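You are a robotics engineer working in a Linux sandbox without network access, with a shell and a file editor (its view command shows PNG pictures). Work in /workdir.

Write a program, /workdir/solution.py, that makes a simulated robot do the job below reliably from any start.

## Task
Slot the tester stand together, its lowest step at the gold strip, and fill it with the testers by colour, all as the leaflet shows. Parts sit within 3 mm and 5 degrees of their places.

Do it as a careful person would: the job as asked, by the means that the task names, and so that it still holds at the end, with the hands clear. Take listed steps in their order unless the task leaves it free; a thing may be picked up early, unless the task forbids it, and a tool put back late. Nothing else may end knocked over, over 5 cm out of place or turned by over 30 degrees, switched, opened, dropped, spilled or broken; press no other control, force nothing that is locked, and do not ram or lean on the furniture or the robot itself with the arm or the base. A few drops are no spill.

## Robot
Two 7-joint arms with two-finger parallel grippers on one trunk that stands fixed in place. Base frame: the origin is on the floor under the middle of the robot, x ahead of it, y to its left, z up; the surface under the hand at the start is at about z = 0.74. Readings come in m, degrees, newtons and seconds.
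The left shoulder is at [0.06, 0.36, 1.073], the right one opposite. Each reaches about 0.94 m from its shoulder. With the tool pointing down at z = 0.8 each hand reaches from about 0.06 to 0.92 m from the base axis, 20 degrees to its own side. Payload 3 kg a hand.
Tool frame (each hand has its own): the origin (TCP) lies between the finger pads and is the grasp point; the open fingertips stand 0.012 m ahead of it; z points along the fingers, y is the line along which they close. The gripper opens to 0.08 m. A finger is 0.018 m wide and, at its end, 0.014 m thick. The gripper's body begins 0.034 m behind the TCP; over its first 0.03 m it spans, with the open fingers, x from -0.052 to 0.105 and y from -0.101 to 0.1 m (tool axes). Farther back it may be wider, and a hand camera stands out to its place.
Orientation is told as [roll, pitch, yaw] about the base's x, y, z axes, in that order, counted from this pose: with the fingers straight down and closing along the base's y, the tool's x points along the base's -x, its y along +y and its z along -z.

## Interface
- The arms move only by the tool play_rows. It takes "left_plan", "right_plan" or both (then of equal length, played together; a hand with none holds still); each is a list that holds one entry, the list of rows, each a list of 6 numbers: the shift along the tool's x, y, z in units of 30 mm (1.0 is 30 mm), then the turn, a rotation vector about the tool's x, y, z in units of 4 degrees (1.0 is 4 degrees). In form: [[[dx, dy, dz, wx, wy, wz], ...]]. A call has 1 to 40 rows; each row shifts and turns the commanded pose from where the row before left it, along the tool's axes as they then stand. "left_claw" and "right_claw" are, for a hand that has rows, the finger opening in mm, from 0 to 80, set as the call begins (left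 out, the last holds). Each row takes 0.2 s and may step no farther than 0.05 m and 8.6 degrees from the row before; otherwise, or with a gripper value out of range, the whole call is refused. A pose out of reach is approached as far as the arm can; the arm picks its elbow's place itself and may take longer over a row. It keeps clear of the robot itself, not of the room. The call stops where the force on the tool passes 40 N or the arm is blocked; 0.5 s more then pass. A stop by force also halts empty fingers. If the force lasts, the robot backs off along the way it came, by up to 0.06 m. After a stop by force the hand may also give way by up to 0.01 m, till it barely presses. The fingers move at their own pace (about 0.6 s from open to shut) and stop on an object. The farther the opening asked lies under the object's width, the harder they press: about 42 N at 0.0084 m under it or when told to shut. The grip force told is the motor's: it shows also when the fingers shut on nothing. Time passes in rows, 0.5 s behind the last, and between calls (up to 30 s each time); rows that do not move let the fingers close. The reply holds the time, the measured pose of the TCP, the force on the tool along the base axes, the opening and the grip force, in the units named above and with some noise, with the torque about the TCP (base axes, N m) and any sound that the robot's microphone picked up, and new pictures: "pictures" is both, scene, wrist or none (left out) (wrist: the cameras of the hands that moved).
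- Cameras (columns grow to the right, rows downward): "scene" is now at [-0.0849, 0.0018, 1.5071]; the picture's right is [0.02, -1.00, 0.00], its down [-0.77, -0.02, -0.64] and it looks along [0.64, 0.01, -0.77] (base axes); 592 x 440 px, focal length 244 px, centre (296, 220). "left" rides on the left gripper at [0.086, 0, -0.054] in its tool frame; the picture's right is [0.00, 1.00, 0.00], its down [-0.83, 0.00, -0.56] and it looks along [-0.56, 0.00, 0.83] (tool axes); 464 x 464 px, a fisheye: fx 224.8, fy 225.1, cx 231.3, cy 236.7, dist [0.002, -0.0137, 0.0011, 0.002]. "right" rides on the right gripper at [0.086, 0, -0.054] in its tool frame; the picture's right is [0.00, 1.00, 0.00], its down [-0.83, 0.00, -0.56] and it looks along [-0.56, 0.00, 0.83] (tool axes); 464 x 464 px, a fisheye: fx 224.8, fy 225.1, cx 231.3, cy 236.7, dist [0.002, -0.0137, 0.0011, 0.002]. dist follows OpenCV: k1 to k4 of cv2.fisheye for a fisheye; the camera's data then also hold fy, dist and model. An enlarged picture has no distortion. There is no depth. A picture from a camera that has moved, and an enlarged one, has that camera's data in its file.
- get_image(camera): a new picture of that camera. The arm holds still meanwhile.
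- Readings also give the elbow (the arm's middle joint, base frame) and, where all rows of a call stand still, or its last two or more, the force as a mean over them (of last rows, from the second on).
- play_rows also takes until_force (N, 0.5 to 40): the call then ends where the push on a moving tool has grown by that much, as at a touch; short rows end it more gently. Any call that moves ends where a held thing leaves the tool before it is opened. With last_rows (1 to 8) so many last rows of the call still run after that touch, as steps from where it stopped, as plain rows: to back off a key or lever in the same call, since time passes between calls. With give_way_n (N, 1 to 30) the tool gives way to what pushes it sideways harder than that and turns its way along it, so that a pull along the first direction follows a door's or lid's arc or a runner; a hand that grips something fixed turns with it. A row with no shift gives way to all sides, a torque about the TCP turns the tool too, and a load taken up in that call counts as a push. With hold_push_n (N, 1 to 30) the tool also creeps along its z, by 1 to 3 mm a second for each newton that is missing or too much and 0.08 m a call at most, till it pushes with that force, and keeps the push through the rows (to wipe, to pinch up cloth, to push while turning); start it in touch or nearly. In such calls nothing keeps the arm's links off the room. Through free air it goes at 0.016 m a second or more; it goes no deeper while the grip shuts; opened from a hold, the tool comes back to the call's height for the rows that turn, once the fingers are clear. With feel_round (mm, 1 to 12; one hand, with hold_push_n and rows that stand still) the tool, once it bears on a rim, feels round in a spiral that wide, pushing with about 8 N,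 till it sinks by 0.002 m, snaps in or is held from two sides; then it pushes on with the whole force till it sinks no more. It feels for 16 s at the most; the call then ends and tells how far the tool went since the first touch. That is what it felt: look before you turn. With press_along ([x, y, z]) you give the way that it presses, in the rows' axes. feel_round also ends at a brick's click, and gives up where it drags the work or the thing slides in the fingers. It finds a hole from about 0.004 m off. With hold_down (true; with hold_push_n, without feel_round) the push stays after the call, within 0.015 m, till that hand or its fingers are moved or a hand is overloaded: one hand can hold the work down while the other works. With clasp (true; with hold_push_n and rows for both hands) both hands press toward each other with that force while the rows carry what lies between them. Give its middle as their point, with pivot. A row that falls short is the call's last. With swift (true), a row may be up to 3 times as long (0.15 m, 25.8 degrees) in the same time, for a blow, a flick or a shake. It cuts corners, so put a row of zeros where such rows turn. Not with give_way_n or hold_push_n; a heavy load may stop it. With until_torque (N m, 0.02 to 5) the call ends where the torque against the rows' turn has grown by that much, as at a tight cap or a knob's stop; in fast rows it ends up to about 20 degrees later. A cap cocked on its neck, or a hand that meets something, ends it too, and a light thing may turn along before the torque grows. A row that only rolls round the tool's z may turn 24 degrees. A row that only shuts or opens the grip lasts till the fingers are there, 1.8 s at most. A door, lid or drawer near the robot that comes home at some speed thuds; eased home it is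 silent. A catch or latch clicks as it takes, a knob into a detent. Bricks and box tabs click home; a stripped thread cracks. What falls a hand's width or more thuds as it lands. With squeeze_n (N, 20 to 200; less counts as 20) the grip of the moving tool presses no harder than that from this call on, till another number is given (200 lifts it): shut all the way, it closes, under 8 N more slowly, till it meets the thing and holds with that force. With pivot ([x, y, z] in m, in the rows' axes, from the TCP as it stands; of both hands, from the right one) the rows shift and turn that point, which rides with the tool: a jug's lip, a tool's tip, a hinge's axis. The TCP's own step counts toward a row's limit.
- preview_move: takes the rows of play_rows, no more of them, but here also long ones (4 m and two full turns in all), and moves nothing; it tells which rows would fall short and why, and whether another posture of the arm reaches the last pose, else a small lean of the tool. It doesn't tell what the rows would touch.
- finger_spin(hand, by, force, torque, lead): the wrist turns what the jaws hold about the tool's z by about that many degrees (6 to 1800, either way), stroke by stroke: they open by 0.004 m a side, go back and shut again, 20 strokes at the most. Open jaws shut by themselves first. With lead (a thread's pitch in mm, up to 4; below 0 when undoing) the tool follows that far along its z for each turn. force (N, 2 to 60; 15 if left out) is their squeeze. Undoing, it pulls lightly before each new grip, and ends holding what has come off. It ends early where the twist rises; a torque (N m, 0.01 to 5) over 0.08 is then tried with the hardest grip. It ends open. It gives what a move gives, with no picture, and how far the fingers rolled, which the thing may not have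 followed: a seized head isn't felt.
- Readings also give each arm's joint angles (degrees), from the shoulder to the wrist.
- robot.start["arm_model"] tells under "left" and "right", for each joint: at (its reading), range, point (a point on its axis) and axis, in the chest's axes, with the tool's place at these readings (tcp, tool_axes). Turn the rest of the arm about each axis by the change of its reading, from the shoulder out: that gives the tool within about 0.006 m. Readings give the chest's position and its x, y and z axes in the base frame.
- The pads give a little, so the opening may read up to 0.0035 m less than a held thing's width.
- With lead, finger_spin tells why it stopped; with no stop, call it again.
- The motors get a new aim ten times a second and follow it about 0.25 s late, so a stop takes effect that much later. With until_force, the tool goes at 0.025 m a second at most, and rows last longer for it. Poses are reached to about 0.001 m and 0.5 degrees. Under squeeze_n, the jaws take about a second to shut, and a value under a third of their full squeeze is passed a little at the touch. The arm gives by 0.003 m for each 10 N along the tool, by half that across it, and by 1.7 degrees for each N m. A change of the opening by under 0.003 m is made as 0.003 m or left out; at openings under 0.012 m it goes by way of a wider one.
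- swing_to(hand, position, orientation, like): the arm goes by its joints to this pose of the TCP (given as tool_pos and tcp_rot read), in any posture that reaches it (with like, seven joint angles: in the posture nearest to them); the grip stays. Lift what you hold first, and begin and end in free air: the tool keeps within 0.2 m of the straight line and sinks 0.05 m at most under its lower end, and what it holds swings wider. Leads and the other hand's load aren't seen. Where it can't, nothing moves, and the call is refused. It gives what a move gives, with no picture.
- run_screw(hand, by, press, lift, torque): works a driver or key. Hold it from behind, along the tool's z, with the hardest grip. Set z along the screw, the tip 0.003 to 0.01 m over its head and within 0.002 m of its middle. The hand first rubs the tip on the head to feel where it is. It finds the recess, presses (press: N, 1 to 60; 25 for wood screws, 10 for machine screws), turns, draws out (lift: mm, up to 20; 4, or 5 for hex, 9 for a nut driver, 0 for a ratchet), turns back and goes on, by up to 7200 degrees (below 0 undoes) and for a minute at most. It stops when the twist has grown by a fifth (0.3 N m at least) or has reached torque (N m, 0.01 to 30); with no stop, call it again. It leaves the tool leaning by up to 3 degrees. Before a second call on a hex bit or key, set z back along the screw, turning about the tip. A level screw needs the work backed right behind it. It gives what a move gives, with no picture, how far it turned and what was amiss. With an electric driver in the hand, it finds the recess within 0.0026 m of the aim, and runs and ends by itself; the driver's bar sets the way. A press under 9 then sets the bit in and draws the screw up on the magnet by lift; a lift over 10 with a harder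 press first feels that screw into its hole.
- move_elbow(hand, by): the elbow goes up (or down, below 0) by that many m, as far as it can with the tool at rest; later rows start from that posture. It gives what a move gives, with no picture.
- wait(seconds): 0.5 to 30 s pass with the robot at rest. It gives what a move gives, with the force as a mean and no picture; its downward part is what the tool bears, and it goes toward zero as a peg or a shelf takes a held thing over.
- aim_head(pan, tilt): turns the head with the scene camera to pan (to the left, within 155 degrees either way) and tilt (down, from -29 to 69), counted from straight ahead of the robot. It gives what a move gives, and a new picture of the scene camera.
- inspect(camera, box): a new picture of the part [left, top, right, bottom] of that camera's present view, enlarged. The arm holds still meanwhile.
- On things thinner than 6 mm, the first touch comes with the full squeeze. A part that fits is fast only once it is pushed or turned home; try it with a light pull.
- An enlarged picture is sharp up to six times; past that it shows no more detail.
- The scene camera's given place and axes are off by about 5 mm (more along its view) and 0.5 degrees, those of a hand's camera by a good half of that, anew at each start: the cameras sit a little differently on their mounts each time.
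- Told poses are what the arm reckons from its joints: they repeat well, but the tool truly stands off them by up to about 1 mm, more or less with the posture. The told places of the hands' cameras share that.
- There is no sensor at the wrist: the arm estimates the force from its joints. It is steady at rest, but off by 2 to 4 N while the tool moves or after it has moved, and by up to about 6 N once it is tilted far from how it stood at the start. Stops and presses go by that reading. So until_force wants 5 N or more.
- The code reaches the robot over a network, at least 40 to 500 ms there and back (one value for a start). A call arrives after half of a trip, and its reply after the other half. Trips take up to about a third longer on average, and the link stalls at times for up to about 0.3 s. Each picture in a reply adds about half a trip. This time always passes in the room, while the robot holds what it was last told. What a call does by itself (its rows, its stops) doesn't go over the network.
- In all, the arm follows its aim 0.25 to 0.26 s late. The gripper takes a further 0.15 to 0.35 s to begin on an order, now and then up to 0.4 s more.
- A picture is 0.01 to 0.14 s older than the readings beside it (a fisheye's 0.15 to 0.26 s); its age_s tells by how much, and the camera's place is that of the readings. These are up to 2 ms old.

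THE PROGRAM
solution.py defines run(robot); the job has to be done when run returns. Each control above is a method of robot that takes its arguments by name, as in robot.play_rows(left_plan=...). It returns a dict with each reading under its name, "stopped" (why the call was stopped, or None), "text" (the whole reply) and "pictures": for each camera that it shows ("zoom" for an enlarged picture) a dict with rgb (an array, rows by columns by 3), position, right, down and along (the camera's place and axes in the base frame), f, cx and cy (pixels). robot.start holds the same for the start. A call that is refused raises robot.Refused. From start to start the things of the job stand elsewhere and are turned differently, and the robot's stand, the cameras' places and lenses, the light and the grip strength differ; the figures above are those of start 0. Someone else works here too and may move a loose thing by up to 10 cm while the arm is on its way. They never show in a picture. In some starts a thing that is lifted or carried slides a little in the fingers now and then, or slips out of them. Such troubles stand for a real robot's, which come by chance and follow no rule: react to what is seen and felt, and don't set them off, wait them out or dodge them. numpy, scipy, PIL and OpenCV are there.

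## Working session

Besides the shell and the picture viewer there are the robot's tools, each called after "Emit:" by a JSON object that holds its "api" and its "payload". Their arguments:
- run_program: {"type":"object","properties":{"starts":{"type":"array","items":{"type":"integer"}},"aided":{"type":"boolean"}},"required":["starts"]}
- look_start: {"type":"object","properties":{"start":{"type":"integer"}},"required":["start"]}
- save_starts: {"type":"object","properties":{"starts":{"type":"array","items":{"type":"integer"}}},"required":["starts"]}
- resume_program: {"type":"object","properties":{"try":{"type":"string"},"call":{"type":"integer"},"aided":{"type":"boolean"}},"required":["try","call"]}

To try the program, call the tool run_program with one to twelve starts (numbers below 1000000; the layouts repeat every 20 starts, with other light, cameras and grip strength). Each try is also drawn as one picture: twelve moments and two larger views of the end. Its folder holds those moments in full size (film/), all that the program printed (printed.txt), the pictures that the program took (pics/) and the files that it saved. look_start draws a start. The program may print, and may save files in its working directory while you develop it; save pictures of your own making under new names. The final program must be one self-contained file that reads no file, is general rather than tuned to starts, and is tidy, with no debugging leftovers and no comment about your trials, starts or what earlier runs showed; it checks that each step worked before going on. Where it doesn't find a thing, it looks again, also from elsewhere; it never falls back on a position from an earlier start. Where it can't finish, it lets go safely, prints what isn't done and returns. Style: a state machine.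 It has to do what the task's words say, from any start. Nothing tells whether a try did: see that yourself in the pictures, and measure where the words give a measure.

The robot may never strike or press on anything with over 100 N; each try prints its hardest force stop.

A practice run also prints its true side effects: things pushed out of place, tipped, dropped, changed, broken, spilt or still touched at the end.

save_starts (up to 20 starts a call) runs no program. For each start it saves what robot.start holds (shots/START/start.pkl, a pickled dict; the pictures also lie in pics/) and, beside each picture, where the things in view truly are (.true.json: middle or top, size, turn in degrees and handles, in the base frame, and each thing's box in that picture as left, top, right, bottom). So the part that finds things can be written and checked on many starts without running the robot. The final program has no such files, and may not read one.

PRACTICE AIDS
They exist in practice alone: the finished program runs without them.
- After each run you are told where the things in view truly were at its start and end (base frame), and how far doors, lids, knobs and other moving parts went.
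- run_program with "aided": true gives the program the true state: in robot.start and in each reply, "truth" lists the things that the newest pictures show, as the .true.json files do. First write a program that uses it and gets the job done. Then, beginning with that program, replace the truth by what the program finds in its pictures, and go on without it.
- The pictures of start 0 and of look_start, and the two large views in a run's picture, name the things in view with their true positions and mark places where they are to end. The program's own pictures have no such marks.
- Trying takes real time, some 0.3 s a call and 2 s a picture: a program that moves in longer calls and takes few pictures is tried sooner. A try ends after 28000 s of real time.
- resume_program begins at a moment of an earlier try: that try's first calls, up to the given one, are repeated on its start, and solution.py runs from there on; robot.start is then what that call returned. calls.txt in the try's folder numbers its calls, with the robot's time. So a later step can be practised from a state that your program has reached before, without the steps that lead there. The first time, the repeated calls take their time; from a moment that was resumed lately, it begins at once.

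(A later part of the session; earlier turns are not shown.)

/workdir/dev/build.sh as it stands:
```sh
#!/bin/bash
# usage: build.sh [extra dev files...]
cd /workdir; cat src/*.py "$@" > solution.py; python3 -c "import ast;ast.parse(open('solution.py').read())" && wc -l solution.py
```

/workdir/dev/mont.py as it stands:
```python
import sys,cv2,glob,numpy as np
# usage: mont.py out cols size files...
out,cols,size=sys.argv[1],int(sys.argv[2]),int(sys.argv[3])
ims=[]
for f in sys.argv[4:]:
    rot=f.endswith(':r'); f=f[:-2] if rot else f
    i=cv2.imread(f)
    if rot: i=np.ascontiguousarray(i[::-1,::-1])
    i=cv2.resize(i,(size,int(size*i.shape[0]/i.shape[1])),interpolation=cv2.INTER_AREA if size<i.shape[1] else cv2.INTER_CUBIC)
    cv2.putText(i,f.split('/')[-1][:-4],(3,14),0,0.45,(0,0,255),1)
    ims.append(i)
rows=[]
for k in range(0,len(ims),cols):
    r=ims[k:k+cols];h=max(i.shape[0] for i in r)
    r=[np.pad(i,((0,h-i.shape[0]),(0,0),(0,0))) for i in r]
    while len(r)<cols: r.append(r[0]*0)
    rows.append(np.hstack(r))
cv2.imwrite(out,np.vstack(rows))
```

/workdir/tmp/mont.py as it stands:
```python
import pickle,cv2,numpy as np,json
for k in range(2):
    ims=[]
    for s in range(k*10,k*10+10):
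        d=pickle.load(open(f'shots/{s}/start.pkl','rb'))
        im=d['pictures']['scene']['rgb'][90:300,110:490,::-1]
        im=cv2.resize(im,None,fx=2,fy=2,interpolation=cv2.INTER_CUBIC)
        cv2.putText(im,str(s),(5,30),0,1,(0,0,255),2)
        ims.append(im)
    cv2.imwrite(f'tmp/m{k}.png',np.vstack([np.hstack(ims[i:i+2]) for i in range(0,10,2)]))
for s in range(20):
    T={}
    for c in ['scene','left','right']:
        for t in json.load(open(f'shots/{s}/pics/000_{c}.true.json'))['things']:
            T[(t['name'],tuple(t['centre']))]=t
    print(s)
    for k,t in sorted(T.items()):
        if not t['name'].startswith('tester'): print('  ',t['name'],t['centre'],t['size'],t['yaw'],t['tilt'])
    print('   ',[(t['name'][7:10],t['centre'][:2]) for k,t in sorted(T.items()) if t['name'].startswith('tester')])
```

Emit:
{"api": "run_program", "payload": {"starts": [22,3,42,20,23,28], "aided": true}}

```text
start 22: the program ran to its end; ended at 402 s after 219 calls; force stops 0; side effects: stand sign is still touched; picture: runs/086_start22/film.png
truly, at the start (base frame, m): stand plinth middle [0.591, 0.016, 0.753], turned -101.0 degrees; stepped cheek middle [0.59, -0.181, 0.82], turned 2.0 degrees; stepped cheek middle [0.592, -0.231, 0.82], turned 2.0 degrees; cross brace middle [0.594, -0.281, 0.766], turned 2.0 degrees; header sign middle [0.596, -0.331, 0.801], turned 2.0 degrees; tester pot middle [0.433, -0.407, 0.76], turned -12.0 degrees; tester pot middle [0.34, 0.242, 0.76], turned -74.0 degrees; tester pot middle [0.373, -0.21, 0.76], turned 105.0 degrees; pot shelf middle [0.589, 0.322, 0.746], turned -1.0 degrees; tester dropper middle [0.413, 0.209, 0.784], turned -92.0 degrees; tester dropper middle [0.642, -0.395, 0.784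], turned -61.0 degrees; tester dropper middle [0.346, -0.117, 0.784], turned 28.0 degrees; tester dropper middle [0.413, -0.121, 0.784], turned 5.0 degrees; bottle shelf middle [0.589, 0.222, 0.746], turned 2.0 degrees; tester spray middle [0.41, -0.046, 0.784], turned -177.0 degrees; tester spray middle [0.513, -0.436, 0.784], turned -116.0 degrees
truly, at the end (base frame, m): stand plinth middle [0.591, 0.016, 0.753], turned -101.0 degrees; stepped cheek middle [0.617, 0.121, 0.826], turned -11.0 degrees; stepped cheek middle [0.574, -0.091, 0.826], turned -11.0 degrees; cross brace middle [0.601, 0.014, 0.797], turned -101.0 degrees; header sign middle [0.397, -0.567, 1.034], turned 42.0 degrees; tester pot middle [0.433, -0.407, 0.76], turned -12.0 degrees; tester pot middle [0.34, 0.242, 0.76], turned -74.0 degrees; tester pot middle [0.373, -0.21, 0.76], turned 105.0 degrees; pot shelf middle [0.589, 0.322, 0.746], turned -1.0 degrees; tester dropper middle [0.413, 0.209, 0.784], turned -92.0 degrees; tester dropper middle [0.559, -0.537, 0.754], turned 12.0 degrees; tester dropper middle [0.346, -0.117, 0.784], turned 28.0 degrees; tester dropper middle [0.413, -0.121, 0.784], turned 5.0 degrees; bottle shelf middle [0.589, 0.222, 0.746], turned 2.0 degrees; tester spray middle [0.41, -0.046, 0.784], turned -177.0 degrees; tester spray middle [0.347, 0.076, 0.784], turned -153.0 degrees
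DROP header sign 10.0 (-3.91493980922392, -22.920235660562884)

start 3: the program ran to its end; ended at 307 s after 146 calls; force stops 0; side effects: stand sign is still touched; picture: runs/086_start3/film.png
truly, at the start (base frame, m): stand plinth middle [0.606, 0.054, 0.753], turned 82.0 degrees; stepped cheek middle [0.585, -0.135, 0.82], turned 0.0 degrees; stepped cheek middle [0.585, -0.185, 0.82], turned 0.0 degrees; cross brace middle [0.585, -0.235, 0.766], turned 0.0 degrees; header sign middle [0.585, -0.285, 0.801], turned 0.0 degrees; tester pot middle [0.366, -0.243, 0.76], turned 164.0 degrees; tester pot middle [0.414, 0.079, 0.76], turned 178.0 degrees; tester pot middle [0.397, -0.157, 0.76], turned -120.0 degrees; pot shelf middle [0.578, 0.356, 0.746], turned -2.0 degrees; tester dropper middle [0.402, 0.309, 0.784], turned -134.0 degrees; tester dropper middle [0.412, -0.337, 0.784], turned -33.0 degrees; tester dropper middle [0.361, -0.091, 0.784], turned -93.0 degrees; tester dropper middle [0.431, -0.042, 0.784], turned 69.0 degrees; bottle shelf middle [0.566, 0.257, 0.746], turned -4.0 degrees; tester spray middle [0.409, 0.016, 0.784], turned 133.0 degrees; tester spray middle [0.624, -0.36, 0.784], turned -44.0 degrees
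truly, at the end (base frame, m): stand plinth middle [0.607, 0.054, 0.753], turned 82.0 degrees; stepped cheek middle [0.588, -0.053, 0.826], turned 173.0 degrees; stepped cheek middle [0.616, 0.162, 0.826], turned 172.0 degrees; cross brace middle [0.597, 0.055, 0.797], turned -97.0 degrees; header sign middle [0.403, -0.561, 1.101], turned -138.0 degrees; tester pot middle [0.366, -0.243, 0.76], turned 164.0 degrees; tester pot middle [0.414, 0.079, 0.76], turned 178.0 degrees; tester pot middle [0.397, -0.157, 0.76], turned -120.0 degrees; pot shelf middle [0.578, 0.356, 0.746], turned -2.0 degrees; tester dropper middle [0.402, 0.309, 0.784], turned -134.0 degrees; tester dropper middle [0.412, -0.337, 0.784], turned -33.0 degrees; tester dropper middle [0.361, -0.091, 0.784], turned -93.0 degrees; tester dropper middle [0.431, -0.042, 0.784], turned 69.0 degrees; bottle shelf middle [0.566, 0.257, 0.746], turned -4.0 degrees; tester spray middle [0.409, 0.016, 0.784], turned 133.0 degrees; tester spray middle [0.624, -0.36, 0.784], turned -44.0 degrees
DROP header sign 10.0 (-7.684337020852279, -25.566021753473624)

start 42: the program ran to its end; ended at 411 s after 235 calls; force stops 0; side effects: stand sign is still touched; picture: runs/086_start42/film.png
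truly, at the start (base frame, m): stand plinth middle [0.591, 0.016, 0.753], turned -101.0 degrees; stepped cheek middle [0.59, -0.181, 0.82], turned 2.0 degrees; stepped cheek middle [0.592, -0.231, 0.82], turned 2.0 degrees; cross brace middle [0.594, -0.281, 0.766], turned 2.0 degrees; header sign middle [0.596, -0.331, 0.801], turned 2.0 degrees; tester pot middle [0.433, -0.407, 0.76], turned -12.0 degrees; tester pot middle [0.34, 0.242, 0.76], turned -74.0 degrees; tester pot middle [0.373, -0.21, 0.76], turned 105.0 degrees; pot shelf middle [0.588, 0.322, 0.746], turned -1.0 degrees; tester dropper middle [0.413, 0.209, 0.784], turned -92.0 degrees; tester dropper middle [0.642, -0.395, 0.784], turned -61.0 degrees; tester dropper middle [0.346, -0.117, 0.784], turned 28.0 degrees; tester dropper middle [0.413, -0.121, 0.784], turned 5.0 degrees; bottle shelf middle [0.589, 0.222, 0.746], turned 2.0 degrees; tester spray middle [0.41, -0.046, 0.784], turned -177.0 degrees; tester spray middle [0.513, -0.436, 0.784], turned -116.0 degrees
truly, at the end (base frame, m): stand plinth middle [0.591, 0.016, 0.753], turned -101.0 degrees; stepped cheek middle [0.617, 0.121, 0.826], turned -11.0 degrees; stepped cheek middle [0.574, -0.091, 0.826], turned -11.0 degrees; cross brace middle [0.6, 0.014, 0.797], turned -101.0 degrees; header sign middle [0.395, -0.568, 1.038], turned 42.0 degrees; tester pot middle [0.433, -0.407, 0.76], turned -12.0 degrees; tester pot middle [0.34, 0.242, 0.76], turned -74.0 degrees; tester pot middle [0.373, -0.21, 0.76], turned 105.0 degrees; pot shelf middle [0.588, 0.322, 0.746], turned -1.0 degrees; tester dropper middle [0.413, 0.209, 0.784], turned -92.0 degrees; tester dropper middle [0.566, -0.569, 0.754], turned 16.0 degrees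; tester dropper middle [0.346, -0.117, 0.784], turned 28.0 degrees; tester dropper middle [0.413, -0.121, 0.784], turned 5.0 degrees; bottle shelf middle [0.589, 0.222, 0.746], turned 2.0 degrees; tester spray middle [0.41, -0.046, 0.784], turned -177.0 degrees; tester spray middle [0.346, 0.076, 0.784], turned 152.0 degrees
DROP header sign 30.0 (10.650672045953371, -15.733864820752437)

start 20: the program ran to its end; ended at 436 s after 228 calls; force stops 0; side effects: stand sign is still touched; picture: runs/086_start20/film.png
truly, at the start (base frame, m): stand plinth middle [0.588, -0.025, 0.753], turned -7.0 degrees; stepped cheek middle [0.635, -0.192, 0.82], turned 0.0 degrees; stepped cheek middle [0.634, -0.242, 0.82], turned 0.0 degrees; cross brace middle [0.634, -0.292, 0.766], turned 0.0 degrees; header sign middle [0.634, -0.342, 0.801], turned 0.0 degrees; tester pot middle [0.379, -0.223, 0.76], turned 20.0 degrees; tester pot middle [0.343, 0.102, 0.76], turned 78.0 degrees; tester pot middle [0.343, -0.374, 0.76], turned -153.0 degrees; pot shelf middle [0.561, 0.3, 0.746], turned 3.0 degrees; tester dropper middle [0.482, 0.5, 0.784], turned 134.0 degrees; tester dropper middle [0.405, -0.32, 0.784], turned -160.0 degrees; tester dropper middle [0.408, 0.093, 0.784], turned 99.0 degrees; tester dropper middle [0.409, -0.04, 0.784], turned -175.0 degrees; bottle shelf middle [0.566, 0.216, 0.746], turned 0.0 degrees; tester spray middle [0.394, 0.018, 0.784], turned -60.0 degrees; tester spray middle [0.588, -0.447, 0.784], turned 37.0 degrees
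truly, at the end (base frame, m): stand plinth middle [0.588, -0.025, 0.753], turned -7.0 degrees; stepped cheek middle [0.482, -0.006, 0.826], turned 83.0 degrees; stepped cheek middle [0.696, -0.034, 0.826], turned 83.0 degrees; cross brace middle [0.59, -0.015, 0.797], turned -7.0 degrees; header sign middle [0.403, 0.561, 1.103], turned 138.0 degrees; tester pot middle [0.379, -0.223, 0.76], turned 20.0 degrees; tester pot middle [0.343, 0.102, 0.76], turned 78.0 degrees; tester pot middle [0.343, -0.374, 0.76], turned -153.0 degrees; pot shelf middle [0.561, 0.3, 0.746], turned 3.0 degrees; tester dropper middle [0.482, 0.5, 0.784], turned 134.0 degrees; tester dropper middle [0.405, -0.32, 0.784], turned -160.0 degrees; tester dropper middle [0.408, 0.093, 0.784], turned 99.0 degrees; tester dropper middle [0.409, -0.04, 0.784], turned -175.0 degrees; bottle shelf middle [0.566, 0.216, 0.746], turned 0.0 degrees; tester spray middle [0.394, 0.018, 0.784], turned -60.0 degrees; tester spray middle [0.345, 0.225, 0.784], turned -173.0 degrees
DROP header sign 60.0 (-3.7892132264042164, -18.57542042495196)

start 23: the program ran to its end; ended at 414 s after 198 calls; force stops 0; side effects: stand sign is still touched; picture: runs/086_start23/film.png
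truly, at the start (base frame, m): stand plinth middle [0.606, 0.054, 0.753], turned 82.0 degrees; stepped cheek middle [0.585, -0.135, 0.82], turned 0.0 degrees; stepped cheek middle [0.585, -0.185, 0.82], turned 0.0 degrees; cross brace middle [0.585, -0.235, 0.766], turned 0.0 degrees; header sign middle [0.585, -0.285, 0.801], turned 0.0 degrees; tester pot middle [0.366, -0.243, 0.76], turned 164.0 degrees; tester pot middle [0.414, 0.079, 0.76], turned 178.0 degrees; tester pot middle [0.397, -0.157, 0.76], turned -120.0 degrees; pot shelf middle [0.578, 0.356, 0.746], turned -2.0 degrees; tester dropper middle [0.402, 0.309, 0.784], turned -134.0 degrees; tester dropper middle [0.412, -0.337, 0.784], turned -33.0 degrees; tester dropper middle [0.361, -0.091, 0.784], turned -93.0 degrees; tester dropper middle [0.431, -0.042, 0.784], turned 69.0 degrees; bottle shelf middle [0.566, 0.257, 0.746], turned -4.0 degrees; tester spray middle [0.409, 0.016, 0.784], turned 133.0 degrees; tester spray middle [0.624, -0.36, 0.784], turned -44.0 degrees
truly, at the end (base frame, m): stand plinth middle [0.607, 0.054, 0.753], turned 83.0 degrees; stepped cheek middle [0.588, -0.053, 0.826], turned 173.0 degrees; stepped cheek middle [0.616, 0.162, 0.826], turned 173.0 degrees; cross brace middle [0.597, 0.055, 0.797], turned -97.0 degrees; header sign middle [0.397, -0.567, 1.038], turned 42.0 degrees; tester pot middle [0.366, -0.243, 0.76], turned 164.0 degrees; tester pot middle [0.414, 0.079, 0.76], turned 178.0 degrees; tester pot middle [0.397, -0.157, 0.76], turned -120.0 degrees; pot shelf middle [0.578, 0.356, 0.746], turned -2.0 degrees; tester dropper middle [0.402, 0.309, 0.784], turned -134.0 degrees; tester dropper middle [0.412, -0.337, 0.784], turned -33.0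 degrees; tester dropper middle [0.361, -0.091, 0.784], turned -93.0 degrees; tester dropper middle [0.431, -0.042, 0.784], turned 69.0 degrees; bottle shelf middle [0.566, 0.257, 0.746], turned -4.0 degrees; tester spray middle [0.409, 0.016, 0.784], turned 133.0 degrees; tester spray middle [0.572, -0.466, 0.754], turned 19.0 degrees
DROP header sign 60.0 (4.98143724528012, -11.8611447829728)

start 28: the program ran to its end; ended at 392 s after 222 calls; force stops 0; side effects: stand sign is still touched; picture: runs/086_start28/film.png
truly, at the start (base frame, m): stand plinth middle [0.613, -0.032, 0.753], turned -84.0 degrees; stepped cheek middle [0.596, -0.229, 0.82], turned -1.0 degrees; stepped cheek middle [0.595, -0.279, 0.82], turned -1.0 degrees; cross brace middle [0.594, -0.329, 0.766], turned -1.0 degrees; header sign middle [0.593, -0.379, 0.801], turned -1.0 degrees; tester pot middle [0.419, -0.149, 0.76], turned 37.0 degrees; tester pot middle [0.405, 0.095, 0.76], turned -83.0 degrees; tester pot middle [0.348, -0.245, 0.76], turned 59.0 degrees; pot shelf middle [0.55, 0.276, 0.746], turned 0.0 degrees; tester dropper middle [0.401, 0.213, 0.784], turned 150.0 degrees; tester dropper middle [0.765, -0.443, 0.784], turned 167.0 degrees; tester dropper middle [0.367, 0.348, 0.784], turned 18.0 degrees; tester dropper middle [0.36, -0.019, 0.784], turned 141.0 degrees; bottle shelf middle [0.586, 0.175, 0.746], turned -3.0 degrees; tester spray middle [0.333, 0.112, 0.784], turned -16.0 degrees; tester spray middle [0.464, -0.501, 0.784], turned -48.0 degrees
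truly, at the end (base frame, m): stand plinth middle [0.613, -0.032, 0.753], turned -84.0 degrees; stepped cheek middle [0.607, 0.076, 0.826], turned 6.0 degrees; stepped cheek middle [0.629, -0.139, 0.826], turned 6.0 degrees; cross brace middle [0.623, -0.031, 0.797], turned 96.0 degrees; header sign middle [0.405, 0.559, 1.106], turned 138.0 degrees; tester pot middle [0.419, -0.149, 0.76], turned 37.0 degrees; tester pot middle [0.405, 0.095, 0.76], turned -83.0 degrees; tester pot middle [0.348, -0.245, 0.76], turned 59.0 degrees; pot shelf middle [0.55, 0.276, 0.746], turned 0.0 degrees; tester dropper middle [0.401, 0.213, 0.784], turned 150.0 degrees; tester dropper middle [0.767, -0.444, 0.784], turned 168.0 degrees; tester dropper middle [0.367, 0.348, 0.784], turned 18.0 degrees; tester dropper middle [0.36, -0.019, 0.784], turned 141.0 degrees; bottle shelf middle [0.586, 0.175, 0.746], turned -3.0 degrees; tester spray middle [0.333, 0.112, 0.784], turned -16.0 degrees; tester spray middle [0.371, -0.349, 0.784], turned 42.0 degrees
DROP header sign 30.0 (6.909628812149302, -15.314508333379502)
```

```bash
cd /workdir; grep -H KNOCK runs/086_start*/log.txt | awk '$0 !~ /moved [0-5] /' | cut -c6-130; rm -rf tmp/src_ctx22d; cp -r src tmp/src_ctx22d; dev/build.sh; cp solution.py tmp/solution_plain_ctx22d.py; md5sum solution.py; awk 'length>120' solution.py; python3 -m pyflakes solution.py 2>&1 | head; grep -n -i -E "dev|debug|start [0-9]|trial|earlier|open\(|pickle|print\(" solution.py; sed -n 1,40p solution.py
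```

```text
086_start20/log.txt:188.4 #94    KNOCK purple spray moved 72 [ 523. -475.  754.] tilt 90
086_start22/log.txt:171.6 #94    KNOCK purple spray moved 18 [ 504. -443.  754.] tilt 90
086_start23/log.txt:347.0 #164    KNOCK purple spray moved 94 [ 558. -427.  754.] tilt 90
086_start42/log.txt:165.2 #95    KNOCK purple spray moved 20 [ 515. -452.  754.] tilt 90
2405 solution.py
ac64fc56e1253f9b8a554b3922dc20b2  solution.py
python3.13: No module named pyflakes
525:    """The change of the unknowns that lays most expected edges on found ones, by narrowing random trials."""
532:        trials = seeds[random.integers(len(seeds), size=2500)] + random.normal(size=(2500, len(spread))) * scatter
533:        trials = np.concatenate([seeds, trials])
537:        columns = np.clip((trials @ slopes.T + reach + int(3 * width) + 2.5).astype(int), 0, near.shape[1] - 1)
538:        scores = near[np.arange(len(slopes)), columns].mean(1) - 0.002 * (((guess + trials) / prior) ** 2).sum(1)
539:        seeds = trials[np.argsort(-scores)[:25]]
716:        """The best of many random trials, improved step by step, each also turned over; no two are alike."""
729:                trials = np.array([middles] + [middles @ nudges(change) for change in changes])
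730:                middles = trials[np.argmax([self.scores(trial, marks) for trial in trials], 0), range(len(middles))]
2247:        print("Not done: " + ", ".join(undone) if undone else "The stand is built and filled.")
"""Slot the tester stand together and fill it with the testers, as its leaflet shows.

The job runs as a state machine (class Job). Things are found by their colours and then measured by
fitting their edges in the pictures; each one is measured again in the fingers and in its seat.
Lengths are in millimetres and angles in degrees; a pose is a 4 x 4 matrix in the base frame.
"""
from dataclasses import dataclass
from functools import cache, cached_property
from itertools import product

import cv2
import numpy as np
from scipy.ndimage import gaussian_filter, map_coordinates
from scipy.optimize import least_squares
from scipy.spatial import cKDTree
from scipy.spatial.transform import Rotation

TABLE_Z = 740.0


# ---------------------------------------------------------------------------------------------------
# Poses
# ---------------------------------------------------------------------------------------------------

def frame(position=(0, 0, 0), axes=None):
    pose = np.eye(4)
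    pose[:3, 3] = position
    if axes is not None:
        pose[:3, :3] = axes
    return pose


def shift(x=0.0, y=0.0, z=0.0):
    return frame((x, y, z))


def turn(x=0.0, y=0.0, z=0.0):
    """A turn by a rotation vector."""
    return frame(axes=Rotation.from_rotvec([x, y, z], degrees=True).as_matrix())
```

Emit:
{"api": "run_program", "payload": {"starts": [448,449,450,451,452,453,454,455,456,457,458,459]}}

```text
start 448: the program ran to its end; ended at 759 s after 423 calls; force stops 0; side effects: none; picture: runs/087_start448/film.png
truly, at the start (base frame, m): stand plinth middle [0.613, -0.032, 0.753], turned -84.0 degrees; stepped cheek middle [0.596, -0.229, 0.82], turned -1.0 degrees; stepped cheek middle [0.595, -0.279, 0.82], turned -1.0 degrees; cross brace middle [0.594, -0.329, 0.766], turned -1.0 degrees; header sign middle [0.593, -0.379, 0.801], turned -1.0 degrees; tester pot middle [0.419, -0.149, 0.76], turned 37.0 degrees; tester pot middle [0.405, 0.095, 0.76], turned -83.0 degrees; tester pot middle [0.348, -0.245, 0.76], turned 59.0 degrees; pot shelf middle [0.551, 0.276, 0.746], turned 0.0 degrees; tester dropper middle [0.401, 0.212, 0.784], turned 150.0 degrees; tester dropper middle [0.765, -0.443, 0.784], turned 167.0 degrees; tester dropper middle [0.367, 0.348, 0.784], turned 18.0 degrees; tester dropper middle [0.36, -0.02, 0.784], turned 141.0 degrees; bottle shelf middle [0.586, 0.175, 0.746], turned -3.0 degrees; tester spray middle [0.333, 0.112, 0.784], turned -16.0 degrees; tester spray middle [0.464, -0.501, 0.784], turned -48.0 degrees
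truly, at the end (base frame, m): stand plinth middle [0.613, -0.032, 0.753], turned -84.0 degrees; stepped cheek middle [0.608, 0.076, 0.826], turned 6.0 degrees; stepped cheek middle [0.629, -0.139, 0.826], turned 6.0 degrees; cross brace middle [0.623, -0.031, 0.797], turned 96.0 degrees; header sign middle [0.705, -0.023, 0.92], turned 96.0 degrees; tester pot middle [0.54, 0.027, 0.81], turned -107.0 degrees; tester pot middle [0.547, -0.038, 0.81], turned -81.0 degrees; tester pot middle [0.553, -0.101, 0.81], turned -148.0 degrees; pot shelf middle [0.546, -0.038, 0.792], turned -84.0 degrees; tester dropper middle [0.595, 0.043, 0.866], turned -24.0 degrees; tester dropper middle [0.6, -0.008, 0.866], turned 109.0 degrees; tester dropper middle [0.605, -0.057, 0.866], turned -171.0 degrees; tester dropper middle [0.61, -0.107, 0.866], turned 23.0 degrees; bottle shelf middle [0.661, -0.027, 0.856], turned 96.0 degrees; tester spray middle [0.654, 0.047, 0.898], turned -86.0 degrees; tester spray middle [0.659, -0.002, 0.898], turned -132.0 degrees
The stand is built and filled.

start 449: the program ran to its end; ended at 878 s after 439 calls; force stops 0; side effects: none; picture: runs/087_start449/film.png
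truly, at the start (base frame, m): stand plinth middle [0.808, 0.091, 0.753], turned -180.0 degrees; stepped cheek middle [0.716, -0.075, 0.82], turned 4.0 degrees; stepped cheek middle [0.72, -0.125, 0.82], turned 4.0 degrees; cross brace middle [0.724, -0.175, 0.766], turned 4.0 degrees; header sign middle [0.728, -0.225, 0.801], turned 4.0 degrees; tester pot middle [0.516, 0.09, 0.76], turned -132.0 degrees; tester pot middle [0.487, 0.007, 0.76], turned 178.0 degrees; tester pot middle [0.444, -0.285, 0.76], turned -24.0 degrees; pot shelf middle [0.695, 0.414, 0.746], turned -179.0 degrees; tester dropper middle [0.483, 0.214, 0.784], turned -97.0 degrees; tester dropper middle [0.499, -0.166, 0.784], turned -85.0 degrees; tester dropper middle [0.603, 0.026, 0.784], turned 42.0 degrees; tester dropper middle [0.429, -0.185, 0.784], turned -3.0 degrees; bottle shelf middle [0.697, 0.323, 0.746], turned 2.0 degrees; tester spray middle [0.425, 0.384, 0.784], turned -59.0 degrees; tester spray middle [0.438, -0.101, 0.784], turned 62.0 degrees
truly, at the end (base frame, m): stand plinth middle [0.729, 0.125, 0.753], turned 179.0 degrees; stepped cheek middle [0.838, 0.118, 0.826], turned -91.0 degrees; stepped cheek middle [0.622, 0.123, 0.826], turned -91.0 degrees; cross brace middle [0.73, 0.115, 0.797], turned -1.0 degrees; header sign middle [0.728, 0.033, 0.92], turned -1.0 degrees; tester pot middle [0.795, 0.191, 0.81], turned 137.0 degrees; tester pot middle [0.732, 0.192, 0.81], turned -171.0 degrees; tester pot middle [0.668, 0.193, 0.81], turned -29.0 degrees; pot shelf middle [0.732, 0.193, 0.792], turned 179.0 degrees; tester dropper middle [0.806, 0.134, 0.866], turned 7.0 degrees; tester dropper middle [0.755, 0.136, 0.866], turned -75.0 degrees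; tester dropper middle [0.706, 0.137, 0.866], turned -37.0 degrees; tester dropper middle [0.655, 0.138, 0.866], turned -8.0 degrees; bottle shelf middle [0.729, 0.077, 0.856], turned -1.0 degrees; tester spray middle [0.804, 0.075, 0.898], turned -18.0 degrees; tester spray middle [0.755, 0.076, 0.898], turned 45.0 degrees
The stand is built and filled.

start 450: the program ran to its end; ended at 788 s after 436 calls; force stops 2, the hardest at 40 N; side effects: none; picture: runs/087_start450/film.png
truly, at the start (base frame, m): stand plinth middle [0.689, -0.013, 0.753], turned 91.0 degrees; stepped cheek middle [0.58, -0.213, 0.82], turned 12.0 degrees; stepped cheek middle [0.59, -0.262, 0.82], turned 12.0 degrees; cross brace middle [0.6, -0.311, 0.766], turned 12.0 degrees; header sign middle [0.61, -0.36, 0.801], turned 12.0 degrees; tester pot middle [0.444, 0.029, 0.76], turned -44.0 degrees; tester pot middle [0.327, 0.27, 0.76], turned 157.0 degrees; tester pot middle [0.371, -0.28, 0.76], turned 45.0 degrees; pot shelf middle [0.574, 0.282, 0.746], turned -3.0 degrees; tester dropper middle [0.374, 0.118, 0.784], turned -102.0 degrees; tester dropper middle [0.401, -0.143, 0.784], turned -132.0 degrees; tester dropper middle [0.412, 0.317, 0.784], turned 114.0 degrees; tester dropper middle [0.375, 0.025, 0.784], turned -34.0 degrees; bottle shelf middle [0.568, 0.186, 0.746], turned -7.0 degrees; tester spray middle [0.419, 0.408, 0.784], turned -136.0 degrees; tester spray middle [0.329, -0.039, 0.784], turned -11.0 degrees
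truly, at the end (base frame, m): stand plinth middle [0.612, -0.013, 0.753], turned 92.0 degrees; stepped cheek middle [0.61, -0.121, 0.826], turned -178.0 degrees; stepped cheek middle [0.604, 0.095, 0.826], turned -178.0 degrees; cross brace middle [0.603, -0.013, 0.797], turned 92.0 degrees; header sign middle [0.521, -0.016, 0.92], turned -88.0 degrees; tester pot middle [0.682, -0.075, 0.81], turned 122.0 degrees; tester pot middle [0.68, -0.011, 0.81], turned 171.0 degrees; tester pot middle [0.678, 0.053, 0.81], turned 43.0 degrees; pot shelf middle [0.68, -0.011, 0.792], turned -88.0 degrees; tester dropper middle [0.624, -0.087, 0.866], turned 20.0 degrees; tester dropper middle [0.623, -0.037, 0.866], turned 122.0 degrees; tester dropper middle [0.622, 0.012, 0.866], turned 115.0 degrees; tester dropper middle [0.621, 0.063, 0.866], turned -65.0 degrees; bottle shelf middle [0.565, -0.014, 0.856], turned -88.0 degrees; tester spray middle [0.567, -0.089, 0.898], turned -164.0 degrees; tester spray middle [0.566, -0.039, 0.898], turned -24.0 degrees
The stand is built and filled.

start 451: the program ran to its end; ended at 837 s after 422 calls; force stops 0; side effects: none; picture: runs/087_start451/film.png
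truly, at the start (base frame, m): stand plinth middle [0.571, 0.074, 0.753], turned -91.0 degrees; stepped cheek middle [0.568, -0.104, 0.82], turned -1.0 degrees; stepped cheek middle [0.567, -0.154, 0.82], turned -1.0 degrees; cross brace middle [0.567, -0.204, 0.766], turned -1.0 degrees; header sign middle [0.566, -0.254, 0.801], turned -1.0 degrees; tester pot middle [0.348, -0.343, 0.76], turned -50.0 degrees; tester pot middle [0.388, 0.333, 0.76], turned -70.0 degrees; tester pot middle [0.541, -0.355, 0.76], turned -126.0 degrees; pot shelf middle [0.599, 0.345, 0.746], turned -2.0 degrees; tester dropper middle [0.404, 0.399, 0.784], turned -51.0 degrees; tester dropper middle [0.727, -0.377, 0.784], turned -26.0 degrees; tester dropper middle [0.384, 0.082, 0.784], turned 112.0 degrees; tester dropper middle [0.339, -0.157, 0.784], turned 93.0 degrees; bottle shelf middle [0.567, 0.259, 0.746], turned 1.0 degrees; tester spray middle [0.343, 0.451, 0.784], turned -124.0 degrees; tester spray middle [0.377, -0.274, 0.784], turned -12.0 degrees
truly, at the end (base frame, m): stand plinth middle [0.571, 0.074, 0.753], turned -91.0 degrees; stepped cheek middle [0.579, 0.182, 0.826], turned -1.0 degrees; stepped cheek middle [0.573, -0.034, 0.826], turned -1.0 degrees; cross brace middle [0.582, 0.074, 0.797], turned -91.0 degrees; header sign middle [0.663, 0.072, 0.92], turned -91.0 degrees; tester pot middle [0.506, 0.14, 0.81], turned 143.0 degrees; tester pot middle [0.504, 0.076, 0.81], turned 105.0 degrees; tester pot middle [0.502, 0.012, 0.81], turned 169.0 degrees; pot shelf middle [0.504, 0.076, 0.792], turned 89.0 degrees; tester dropper middle [0.563, 0.149, 0.866], turned 97.0 degrees; tester dropper middle [0.561, 0.1, 0.866], turned -91.0 degrees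; tester dropper middle [0.561, 0.049, 0.866], turned 108.0 degrees; tester dropper middle [0.56, -0.001, 0.866], turned 178.0 degrees; bottle shelf middle [0.619, 0.073, 0.856], turned 88.0 degrees; tester spray middle [0.621, 0.148, 0.898], turned 9.0 degrees; tester spray middle [0.62, 0.098, 0.898], turned -179.0 degrees
The stand is built and filled.

start 452: the program ran to its end; ended at 883 s after 425 calls; force stops 0; side effects: none; picture: runs/087_start452/film.png
truly, at the start (base frame, m): stand plinth middle [0.711, -0.055, 0.753], turned -94.0 degrees; stepped cheek middle [0.73, -0.243, 0.82], turned -2.0 degrees; stepped cheek middle [0.728, -0.293, 0.82], turned -2.0 degrees; cross brace middle [0.726, -0.343, 0.766], turned -2.0 degrees; header sign middle [0.724, -0.393, 0.801], turned -2.0 degrees; tester pot middle [0.524, -0.293, 0.76], turned 112.0 degrees; tester pot middle [0.514, 0.035, 0.76], turned 54.0 degrees; tester pot middle [0.684, -0.507, 0.76], turned -111.0 degrees; pot shelf middle [0.685, 0.255, 0.746], turned 0.0 degrees; tester dropper middle [0.5, 0.396, 0.784], turned -51.0 degrees; tester dropper middle [0.437, -0.289, 0.784], turned 110.0 degrees; tester dropper middle [0.463, 0.254, 0.784], turned -34.0 degrees; tester dropper middle [0.514, -0.08, 0.784], turned 135.0 degrees; bottle shelf middle [0.642, 0.162, 0.746], turned -10.0 degrees; tester spray middle [0.47, 0.142, 0.784], turned 156.0 degrees; tester spray middle [0.433, -0.36, 0.784], turned 166.0 degrees
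truly, at the end (base frame, m): stand plinth middle [0.711, -0.055, 0.753], turned -94.0 degrees; stepped cheek middle [0.723, 0.053, 0.826], turned -4.0 degrees; stepped cheek middle [0.71, -0.163, 0.826], turned -4.0 degrees; cross brace middle [0.722, -0.056, 0.797], turned 86.0 degrees; header sign middle [0.804, -0.061, 0.92], turned 86.0 degrees; tester pot middle [0.649, 0.012, 0.81], turned 18.0 degrees; tester pot middle [0.645, -0.051, 0.81], turned 63.0 degrees; tester pot middle [0.641, -0.115, 0.81], turned -117.0 degrees; pot shelf middle [0.644, -0.051, 0.792], turned 86.0 degrees; tester dropper middle [0.706, 0.019, 0.866], turned 36.0 degrees; tester dropper middle [0.702, -0.03, 0.866], turned -46.0 degrees; tester dropper middle [0.7, -0.08, 0.866], turned 110.0 degrees; tester dropper middle [0.696, -0.129, 0.866], turned 69.0 degrees; bottle shelf middle [0.759, -0.058, 0.856], turned 86.0 degrees; tester spray middle [0.764, 0.016, 0.898], turned -102.0 degrees; tester spray middle [0.761, -0.033, 0.898], turned -3.0 degrees
The stand is built and filled.

start 453: the program ran to its end; ended at 703 s after 422 calls; force stops 0; side effects: none; picture: runs/087_start453/film.png
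truly, at the start (base frame, m): stand plinth middle [0.71, -0.075, 0.753], turned -81.0 degrees; stepped cheek middle [0.722, -0.32, 0.82], turned -6.0 degrees; stepped cheek middle [0.717, -0.37, 0.82], turned -6.0 degrees; cross brace middle [0.711, -0.419, 0.766], turned -6.0 degrees; header sign middle [0.706, -0.469, 0.801], turned -6.0 degrees; tester pot middle [0.512, -0.014, 0.76], turned 21.0 degrees; tester pot middle [0.497, 0.091, 0.76], turned 13.0 degrees; tester pot middle [0.5, -0.361, 0.76], turned 24.0 degrees; pot shelf middle [0.663, 0.244, 0.746], turned 15.0 degrees; tester dropper middle [0.505, 0.246, 0.784], turned -178.0 degrees; tester dropper middle [0.5, -0.433, 0.784], turned -113.0 degrees; tester dropper middle [0.493, 0.176, 0.784], turned 131.0 degrees; tester dropper middle [0.441, 0.119, 0.784], turned -85.0 degrees; bottle shelf middle [0.691, 0.127, 0.746], turned -3.0 degrees; tester spray middle [0.462, -0.263, 0.784], turned 93.0 degrees; tester spray middle [0.478, -0.142, 0.784], turned 78.0 degrees
truly, at the end (base frame, m): stand plinth middle [0.692, -0.074, 0.753], turned -81.0 degrees; stepped cheek middle [0.679, 0.033, 0.826], turned 10.0 degrees; stepped cheek middle [0.714, -0.18, 0.826], turned 10.0 degrees; cross brace middle [0.701, -0.072, 0.797], turned 100.0 degrees; header sign middle [0.782, -0.059, 0.92], turned 100.0 degrees; tester pot middle [0.614, -0.023, 0.81], turned 16.0 degrees; tester pot middle [0.625, -0.086, 0.81], turned 20.0 degrees; tester pot middle [0.636, -0.149, 0.81], turned -60.0 degrees; pot shelf middle [0.625, -0.086, 0.792], turned 100.0 degrees; tester dropper middle [0.668, -0.002, 0.866], turned -63.0 degrees; tester dropper middle [0.677, -0.052, 0.866], turned 179.0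 degrees; tester dropper middle [0.685, -0.101, 0.866], turned -103.0 degrees; tester dropper middle [0.694, -0.151, 0.866], turned -138.0 degrees; bottle shelf middle [0.682, -0.076, 0.824], turned 100.0 degrees; tester spray middle [0.727, 0.007, 0.898], turned -32.0 degrees; tester spray middle [0.735, -0.042, 0.898], turned -17.0 degrees
The stand is built and filled.

start 454: the program ran to its end; ended at 761 s after 423 calls; force stops 0; side effects: none; picture: runs/087_start454/film.png
truly, at the start (base frame, m): stand plinth middle [0.649, -0.038, 0.753], turned -92.0 degrees; stepped cheek middle [0.65, -0.238, 0.82], turned 6.0 degrees; stepped cheek middle [0.655, -0.288, 0.82], turned 6.0 degrees; cross brace middle [0.66, -0.338, 0.766], turned 6.0 degrees; header sign middle [0.665, -0.388, 0.801], turned 6.0 degrees; tester pot middle [0.461, -0.042, 0.76], turned -29.0 degrees; tester pot middle [0.484, 0.047, 0.76], turned -168.0 degrees; tester pot middle [0.411, -0.292, 0.76], turned -173.0 degrees; pot shelf middle [0.611, 0.235, 0.746], turned 10.0 degrees; tester dropper middle [0.433, 0.419, 0.784], turned -33.0 degrees; tester dropper middle [0.44, -0.413, 0.784], turned 98.0 degrees; tester dropper middle [0.447, 0.126, 0.784], turned -22.0 degrees; tester dropper middle [0.398, -0.003, 0.784], turned -102.0 degrees; bottle shelf middle [0.652, 0.144, 0.746], turned 0.0 degrees; tester spray middle [0.632, 0.437, 0.784], turned 58.0 degrees; tester spray middle [0.437, -0.208, 0.784], turned -48.0 degrees
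truly, at the end (base frame, m): stand plinth middle [0.649, -0.038, 0.753], turned -92.0 degrees; stepped cheek middle [0.658, 0.07, 0.826], turned -2.0 degrees; stepped cheek middle [0.651, -0.146, 0.826], turned -2.0 degrees; cross brace middle [0.66, -0.038, 0.797], turned 88.0 degrees; header sign middle [0.741, -0.041, 0.92], turned 88.0 degrees; tester pot middle [0.585, 0.028, 0.81], turned -29.0 degrees; tester pot middle [0.583, -0.036, 0.81], turned -159.0 degrees; tester pot middle [0.581, -0.099, 0.81], turned 21.0 degrees; pot shelf middle [0.582, -0.035, 0.792], turned -92.0 degrees; tester dropper middle [0.641, 0.036, 0.866], turned 115.0 degrees; tester dropper middle [0.639, -0.013, 0.866], turned -42.0 degrees; tester dropper middle [0.638, -0.063, 0.866], turned -27.0 degrees; tester dropper middle [0.636, -0.114, 0.866], turned 163.0 degrees; bottle shelf middle [0.639, -0.038, 0.824], turned 88.0 degrees; tester spray middle [0.701, 0.035, 0.898], turned 130.0 degrees; tester spray middle [0.698, -0.015, 0.898], turned 145.0 degrees
The stand is built and filled.

start 455: the program ran to its end; ended at 693 s after 395 calls; force stops 0; side effects: none; picture: runs/087_start455/film.png
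truly, at the start (base frame, m): stand plinth middle [0.504, -0.08, 0.753], turned 2.0 degrees; stepped cheek middle [0.505, -0.282, 0.82], turned -17.0 degrees; stepped cheek middle [0.49, -0.329, 0.82], turned -17.0 degrees; cross brace middle [0.476, -0.377, 0.766], turned -17.0 degrees; header sign middle [0.461, -0.425, 0.801], turned -17.0 degrees; tester pot middle [0.253, -0.436, 0.76], turned -91.0 degrees; tester pot middle [0.346, 0.42, 0.76], turned -59.0 degrees; tester pot middle [0.309, -0.031, 0.76], turned -87.0 degrees; pot shelf middle [0.468, 0.262, 0.746], turned 0.0 degrees; tester dropper middle [0.242, 0.158, 0.784], turned -177.0 degrees; tester dropper middle [0.234, -0.135, 0.784], turned 7.0 degrees; tester dropper middle [0.315, 0.054, 0.784], turned 140.0 degrees; tester dropper middle [0.481, 0.084, 0.784], turned -7.0 degrees; bottle shelf middle [0.485, 0.17, 0.746], turned 0.0 degrees; tester spray middle [0.311, -0.147, 0.784], turned 138.0 degrees; tester spray middle [0.242, -0.274, 0.784], turned -106.0 degrees
truly, at the end (base frame, m): stand plinth middle [0.504, -0.08, 0.753], turned 2.0 degrees; stepped cheek middle [0.396, -0.079, 0.826], turned 92.0 degrees; stepped cheek middle [0.612, -0.071, 0.826], turned 92.0 degrees; cross brace middle [0.504, -0.07, 0.797], turned 2.0 degrees; header sign middle [0.501, 0.012, 0.92], turned -178.0 degrees; tester pot middle [0.443, -0.15, 0.81], turned -119.0 degrees; tester pot middle [0.508, -0.149, 0.81], turned -164.0 degrees; tester pot middle [0.572, -0.146, 0.81], turned -13.0 degrees; pot shelf middle [0.507, -0.148, 0.792], turned 2.0 degrees; tester dropper middle [0.43, -0.094, 0.866], turned -175.0 degrees; tester dropper middle [0.48, -0.092, 0.866], turned -110.0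 degrees; tester dropper middle [0.53, -0.089, 0.866], turned -131.0 degrees; tester dropper middle [0.58, -0.089, 0.866], turned -144.0 degrees; bottle shelf middle [0.502, -0.033, 0.856], turned 2.0 degrees; tester spray middle [0.428, -0.035, 0.898], turned 50.0 degrees; tester spray middle [0.478, -0.034, 0.898], turned 163.0 degrees
The stand is built and filled.

start 456: the program ran to its end; ended at 798 s after 463 calls; force stops 0; side effects: none; picture: runs/087_start456/film.png
truly, at the start (base frame, m): stand plinth middle [0.768, 0.037, 0.753], turned -180.0 degrees; stepped cheek middle [0.704, -0.121, 0.82], turned -2.0 degrees; stepped cheek middle [0.702, -0.171, 0.82], turned -2.0 degrees; cross brace middle [0.701, -0.22, 0.766], turned -2.0 degrees; header sign middle [0.699, -0.27, 0.801], turned -2.0 degrees; tester pot middle [0.556, -0.395, 0.76], turned 82.0 degrees; tester pot middle [0.468, 0.466, 0.76], turned 118.0 degrees; tester pot middle [0.484, -0.215, 0.76], turned -113.0 degrees; pot shelf middle [0.619, 0.316, 0.746], turned 4.0 degrees; tester dropper middle [0.459, 0.318, 0.784], turned 90.0 degrees; tester dropper middle [0.754, -0.406, 0.784], turned 74.0 degrees; tester dropper middle [0.524, -0.011, 0.784], turned -178.0 degrees; tester dropper middle [0.464, -0.329, 0.784], turned -68.0 degrees; bottle shelf middle [0.658, 0.207, 0.746], turned 6.0 degrees; tester spray middle [0.578, 0.064, 0.784], turned -34.0 degrees; tester spray middle [0.579, -0.045, 0.784], turned 157.0 degrees
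truly, at the end (base frame, m): stand plinth middle [0.693, 0.036, 0.753], turned -179.0 degrees; stepped cheek middle [0.801, 0.032, 0.826], turned -89.0 degrees; stepped cheek middle [0.585, 0.03, 0.826], turned -89.0 degrees; cross brace middle [0.693, 0.026, 0.797], turned 1.0 degrees; header sign middle [0.694, -0.056, 0.92], turned 1.0 degrees; tester pot middle [0.757, 0.103, 0.81], turned 172.0 degrees; tester pot middle [0.693, 0.103, 0.81], turned 146.0 degrees; tester pot middle [0.63, 0.103, 0.81], turned -175.0 degrees; pot shelf middle [0.693, 0.103, 0.792], turned 1.0 degrees; tester dropper middle [0.768, 0.047, 0.866], turned 150.0 degrees; tester dropper middle [0.719, 0.046, 0.866], turned -66.0 degrees; tester dropper middle [0.669, 0.046, 0.866], turned 135.0 degrees; tester dropper middle [0.619, 0.045, 0.866], turned -71.0 degrees; bottle shelf middle [0.694, 0.046, 0.824], turned 1.0 degrees; tester spray middle [0.77, -0.011, 0.898], turned -78.0 degrees; tester spray middle [0.72, -0.013, 0.898], turned 172.0 degrees
The stand is built and filled.

start 457: the program ran to its end; ended at 830 s after 403 calls; force stops 0; side effects: none; picture: runs/087_start457/film.png
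truly, at the start (base frame, m): stand plinth middle [0.503, -0.039, 0.753], turned -94.0 degrees; stepped cheek middle [0.602, -0.226, 0.82], turned -1.0 degrees; stepped cheek middle [0.601, -0.276, 0.82], turned -1.0 degrees; cross brace middle [0.6, -0.326, 0.766], turned -1.0 degrees; header sign middle [0.6, -0.376, 0.801], turned -1.0 degrees; tester pot middle [0.328, -0.224, 0.76], turned 41.0 degrees; tester pot middle [0.268, 0.221, 0.76], turned 18.0 degrees; tester pot middle [0.354, -0.375, 0.76], turned -47.0 degrees; pot shelf middle [0.471, 0.265, 0.746], turned 3.0 degrees; tester dropper middle [0.29, 0.123, 0.784], turned 20.0 degrees; tester dropper middle [0.387, -0.3, 0.784], turned 150.0 degrees; tester dropper middle [0.295, 0.35, 0.784], turned -6.0 degrees; tester dropper middle [0.258, -0.144, 0.784], turned 39.0 degrees; bottle shelf middle [0.471, 0.184, 0.746], turned 0.0 degrees; tester spray middle [0.291, -0.043, 0.784], turned -90.0 degrees; tester spray middle [0.341, -0.445, 0.784], turned -4.0 degrees
truly, at the end (base frame, m): stand plinth middle [0.503, -0.039, 0.753], turned -94.0 degrees; stepped cheek middle [0.516, 0.068, 0.826], turned -4.0 degrees; stepped cheek middle [0.5, -0.147, 0.826], turned -4.0 degrees; cross brace middle [0.513, -0.04, 0.797], turned 86.0 degrees; header sign middle [0.595, -0.046, 0.92], turned 86.0 degrees; tester pot middle [0.441, 0.03, 0.81], turned 51.0 degrees; tester pot middle [0.436, -0.034, 0.81], turned -49.0 degrees; tester pot middle [0.431, -0.098, 0.81], turned 156.0 degrees; pot shelf middle [0.435, -0.034, 0.792], turned -94.0 degrees; tester dropper middle [0.497, 0.037, 0.866], turned -14.0 degrees; tester dropper middle [0.494, -0.013, 0.866], turned -37.0 degrees; tester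 dropper middle [0.49, -0.063, 0.866], turned 154.0 degrees; tester dropper middle [0.487, -0.114, 0.866], turned 76.0 degrees; bottle shelf middle [0.55, -0.043, 0.856], turned 86.0 degrees; tester spray middle [0.556, 0.032, 0.898], turned 56.0 degrees; tester spray middle [0.553, -0.019, 0.898], turned -143.0 degrees
The stand is built and filled.

start 458: the program ran to its end; ended at 818 s after 444 calls; force stops 0; side effects: none; picture: runs/087_start458/film.png
truly, at the start (base frame, m): stand plinth middle [0.611, 0.053, 0.753], turned -91.0 degrees; stepped cheek middle [0.599, -0.161, 0.82], turned 5.0 degrees; stepped cheek middle [0.603, -0.211, 0.82], turned 5.0 degrees; cross brace middle [0.607, -0.261, 0.766], turned 5.0 degrees; header sign middle [0.611, -0.31, 0.801], turned 5.0 degrees; tester pot middle [0.379, -0.019, 0.76], turned -38.0 degrees; tester pot middle [0.425, 0.202, 0.76], turned -33.0 degrees; tester pot middle [0.393, -0.205, 0.76], turned -125.0 degrees; pot shelf middle [0.603, 0.349, 0.746], turned 2.0 degrees; tester dropper middle [0.359, 0.268, 0.784], turned 36.0 degrees; tester dropper middle [0.458, -0.38, 0.784], turned 132.0 degrees; tester dropper middle [0.425, 0.341, 0.784], turned 88.0 degrees; tester dropper middle [0.374, -0.113, 0.784], turned 41.0 degrees; bottle shelf middle [0.613, 0.259, 0.746], turned 0.0 degrees; tester spray middle [0.441, 0.28, 0.784], turned 103.0 degrees; tester spray middle [0.37, 0.127, 0.784], turned 140.0 degrees
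truly, at the end (base frame, m): stand plinth middle [0.611, 0.053, 0.753], turned -91.0 degrees; stepped cheek middle [0.618, 0.161, 0.826], turned -1.0 degrees; stepped cheek middle [0.615, -0.055, 0.826], turned -1.0 degrees; cross brace middle [0.622, 0.053, 0.797], turned -91.0 degrees; header sign middle [0.704, 0.051, 0.92], turned 89.0 degrees; tester pot middle [0.544, 0.117, 0.81], turned -23.0 degrees; tester pot middle [0.544, 0.053, 0.81], turned 144.0 degrees; tester pot middle [0.543, -0.011, 0.81], turned 66.0 degrees; pot shelf middle [0.543, 0.053, 0.792], turned 89.0 degrees; tester dropper middle [0.601, 0.127, 0.866], turned -100.0 degrees; tester dropper middle [0.601, 0.078, 0.866], turned 5.0 degrees; tester dropper middle [0.601, 0.028, 0.866], turned -96.0 degrees; tester dropper middle [0.6, -0.023, 0.866], turned 68.0 degrees; bottle shelf middle [0.659, 0.052, 0.856], turned 89.0 degrees; tester spray middle [0.661, 0.126, 0.898], turned -93.0 degrees; tester spray middle [0.66, 0.076, 0.898], turned -10.0 degrees
The stand is built and filled.

start 459: the program ran to its end; ended at 683 s after 398 calls; force stops 0; side effects: none; picture: runs/087_start459/film.png
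truly, at the start (base frame, m): stand plinth middle [0.615, -0.019, 0.753], turned -174.0 degrees; stepped cheek middle [0.666, -0.229, 0.82], turned -14.0 degrees; stepped cheek middle [0.654, -0.277, 0.82], turned -14.0 degrees; cross brace middle [0.641, -0.326, 0.766], turned -14.0 degrees; header sign middle [0.629, -0.374, 0.801], turned -14.0 degrees; tester pot middle [0.398, -0.136, 0.76], turned 6.0 degrees; tester pot middle [0.416, 0.016, 0.76], turned -90.0 degrees; tester pot middle [0.342, -0.062, 0.76], turned -79.0 degrees; pot shelf middle [0.559, 0.32, 0.746], turned -2.0 degrees; tester dropper middle [0.401, 0.389, 0.784], turned 81.0 degrees; tester dropper middle [0.352, -0.405, 0.784], turned -149.0 degrees; tester dropper middle [0.402, 0.45, 0.784], turned -168.0 degrees; tester dropper middle [0.423, -0.278, 0.784], turned -61.0 degrees; bottle shelf middle [0.556, 0.221, 0.746], turned 3.0 degrees; tester spray middle [0.399, 0.125, 0.784], turned -10.0 degrees; tester spray middle [0.349, 0.201, 0.784], turned 22.0 degrees
truly, at the end (base frame, m): stand plinth middle [0.615, -0.019, 0.753], turned -174.0 degrees; stepped cheek middle [0.723, -0.011, 0.826], turned -84.0 degrees; stepped cheek middle [0.508, -0.035, 0.826], turned -84.0 degrees; cross brace middle [0.616, -0.028, 0.797], turned -174.0 degrees; header sign middle [0.625, -0.11, 0.92], turned 6.0 degrees; tester pot middle [0.672, 0.056, 0.81], turned -62.0 degrees; tester pot middle [0.608, 0.048, 0.81], turned -161.0 degrees; tester pot middle [0.545, 0.041, 0.81], turned -45.0 degrees; pot shelf middle [0.608, 0.049, 0.792], turned 6.0 degrees; tester dropper middle [0.688, 0.001, 0.866], turned 118.0 degrees; tester dropper middle [0.638, -0.005, 0.866], turned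 -11.0 degrees; tester dropper middle [0.589, -0.01, 0.866], turned -102.0 degrees; tester dropper middle [0.539, -0.015, 0.866], turned -43.0 degrees; bottle shelf middle [0.62, -0.066, 0.856], turned 6.0 degrees; tester spray middle [0.695, -0.057, 0.898], turned 71.0 degrees; tester spray middle [0.645, -0.063, 0.898], turned 89.0 degrees
The stand is built and filled.
```

```bash
cd /workdir; cat dev/ends.sh; dev/ends.sh 087; for s in $(seq 448 459); do echo $s waits $(grep -c " wait" runs/087_start$s/calls.txt); done; grep -n -B3 -A3 " wait" runs/087_start450/calls.txt | cut -c1-170 | head -40
```

```text
#!/bin/bash
# ends.sh NNN: montage of the review views (head; or left hand's view where the stand faces away) -> tmp/m.png
cd /workdir; files=""
for d in runs/$1_*; do s=${d##*start}; k=3; case $((s%20)) in 3|10) k=2;; esac
files="$files $(ls $d/pics/*zoom.png | tail -$k | head -1)"; done
python3 dev/mont.py tmp/m.png 4 380 $files
448 waits 0
449 waits 0
450 waits 1
451 waits 0
452 waits 0
453 waits 0
454 waits 1
455 waits 0
456 waits 1
457 waits 0
458 waits 2
459 waits 0
39-39 89.9 s play_rows
40-40 91.1 s play_rows
41-41 92.6 s play_rows
42:42 94.2 s wait
43-43 95.3 s play_rows
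44-44 96.7 s swing_to
45-45 97.9 s play_rows
```

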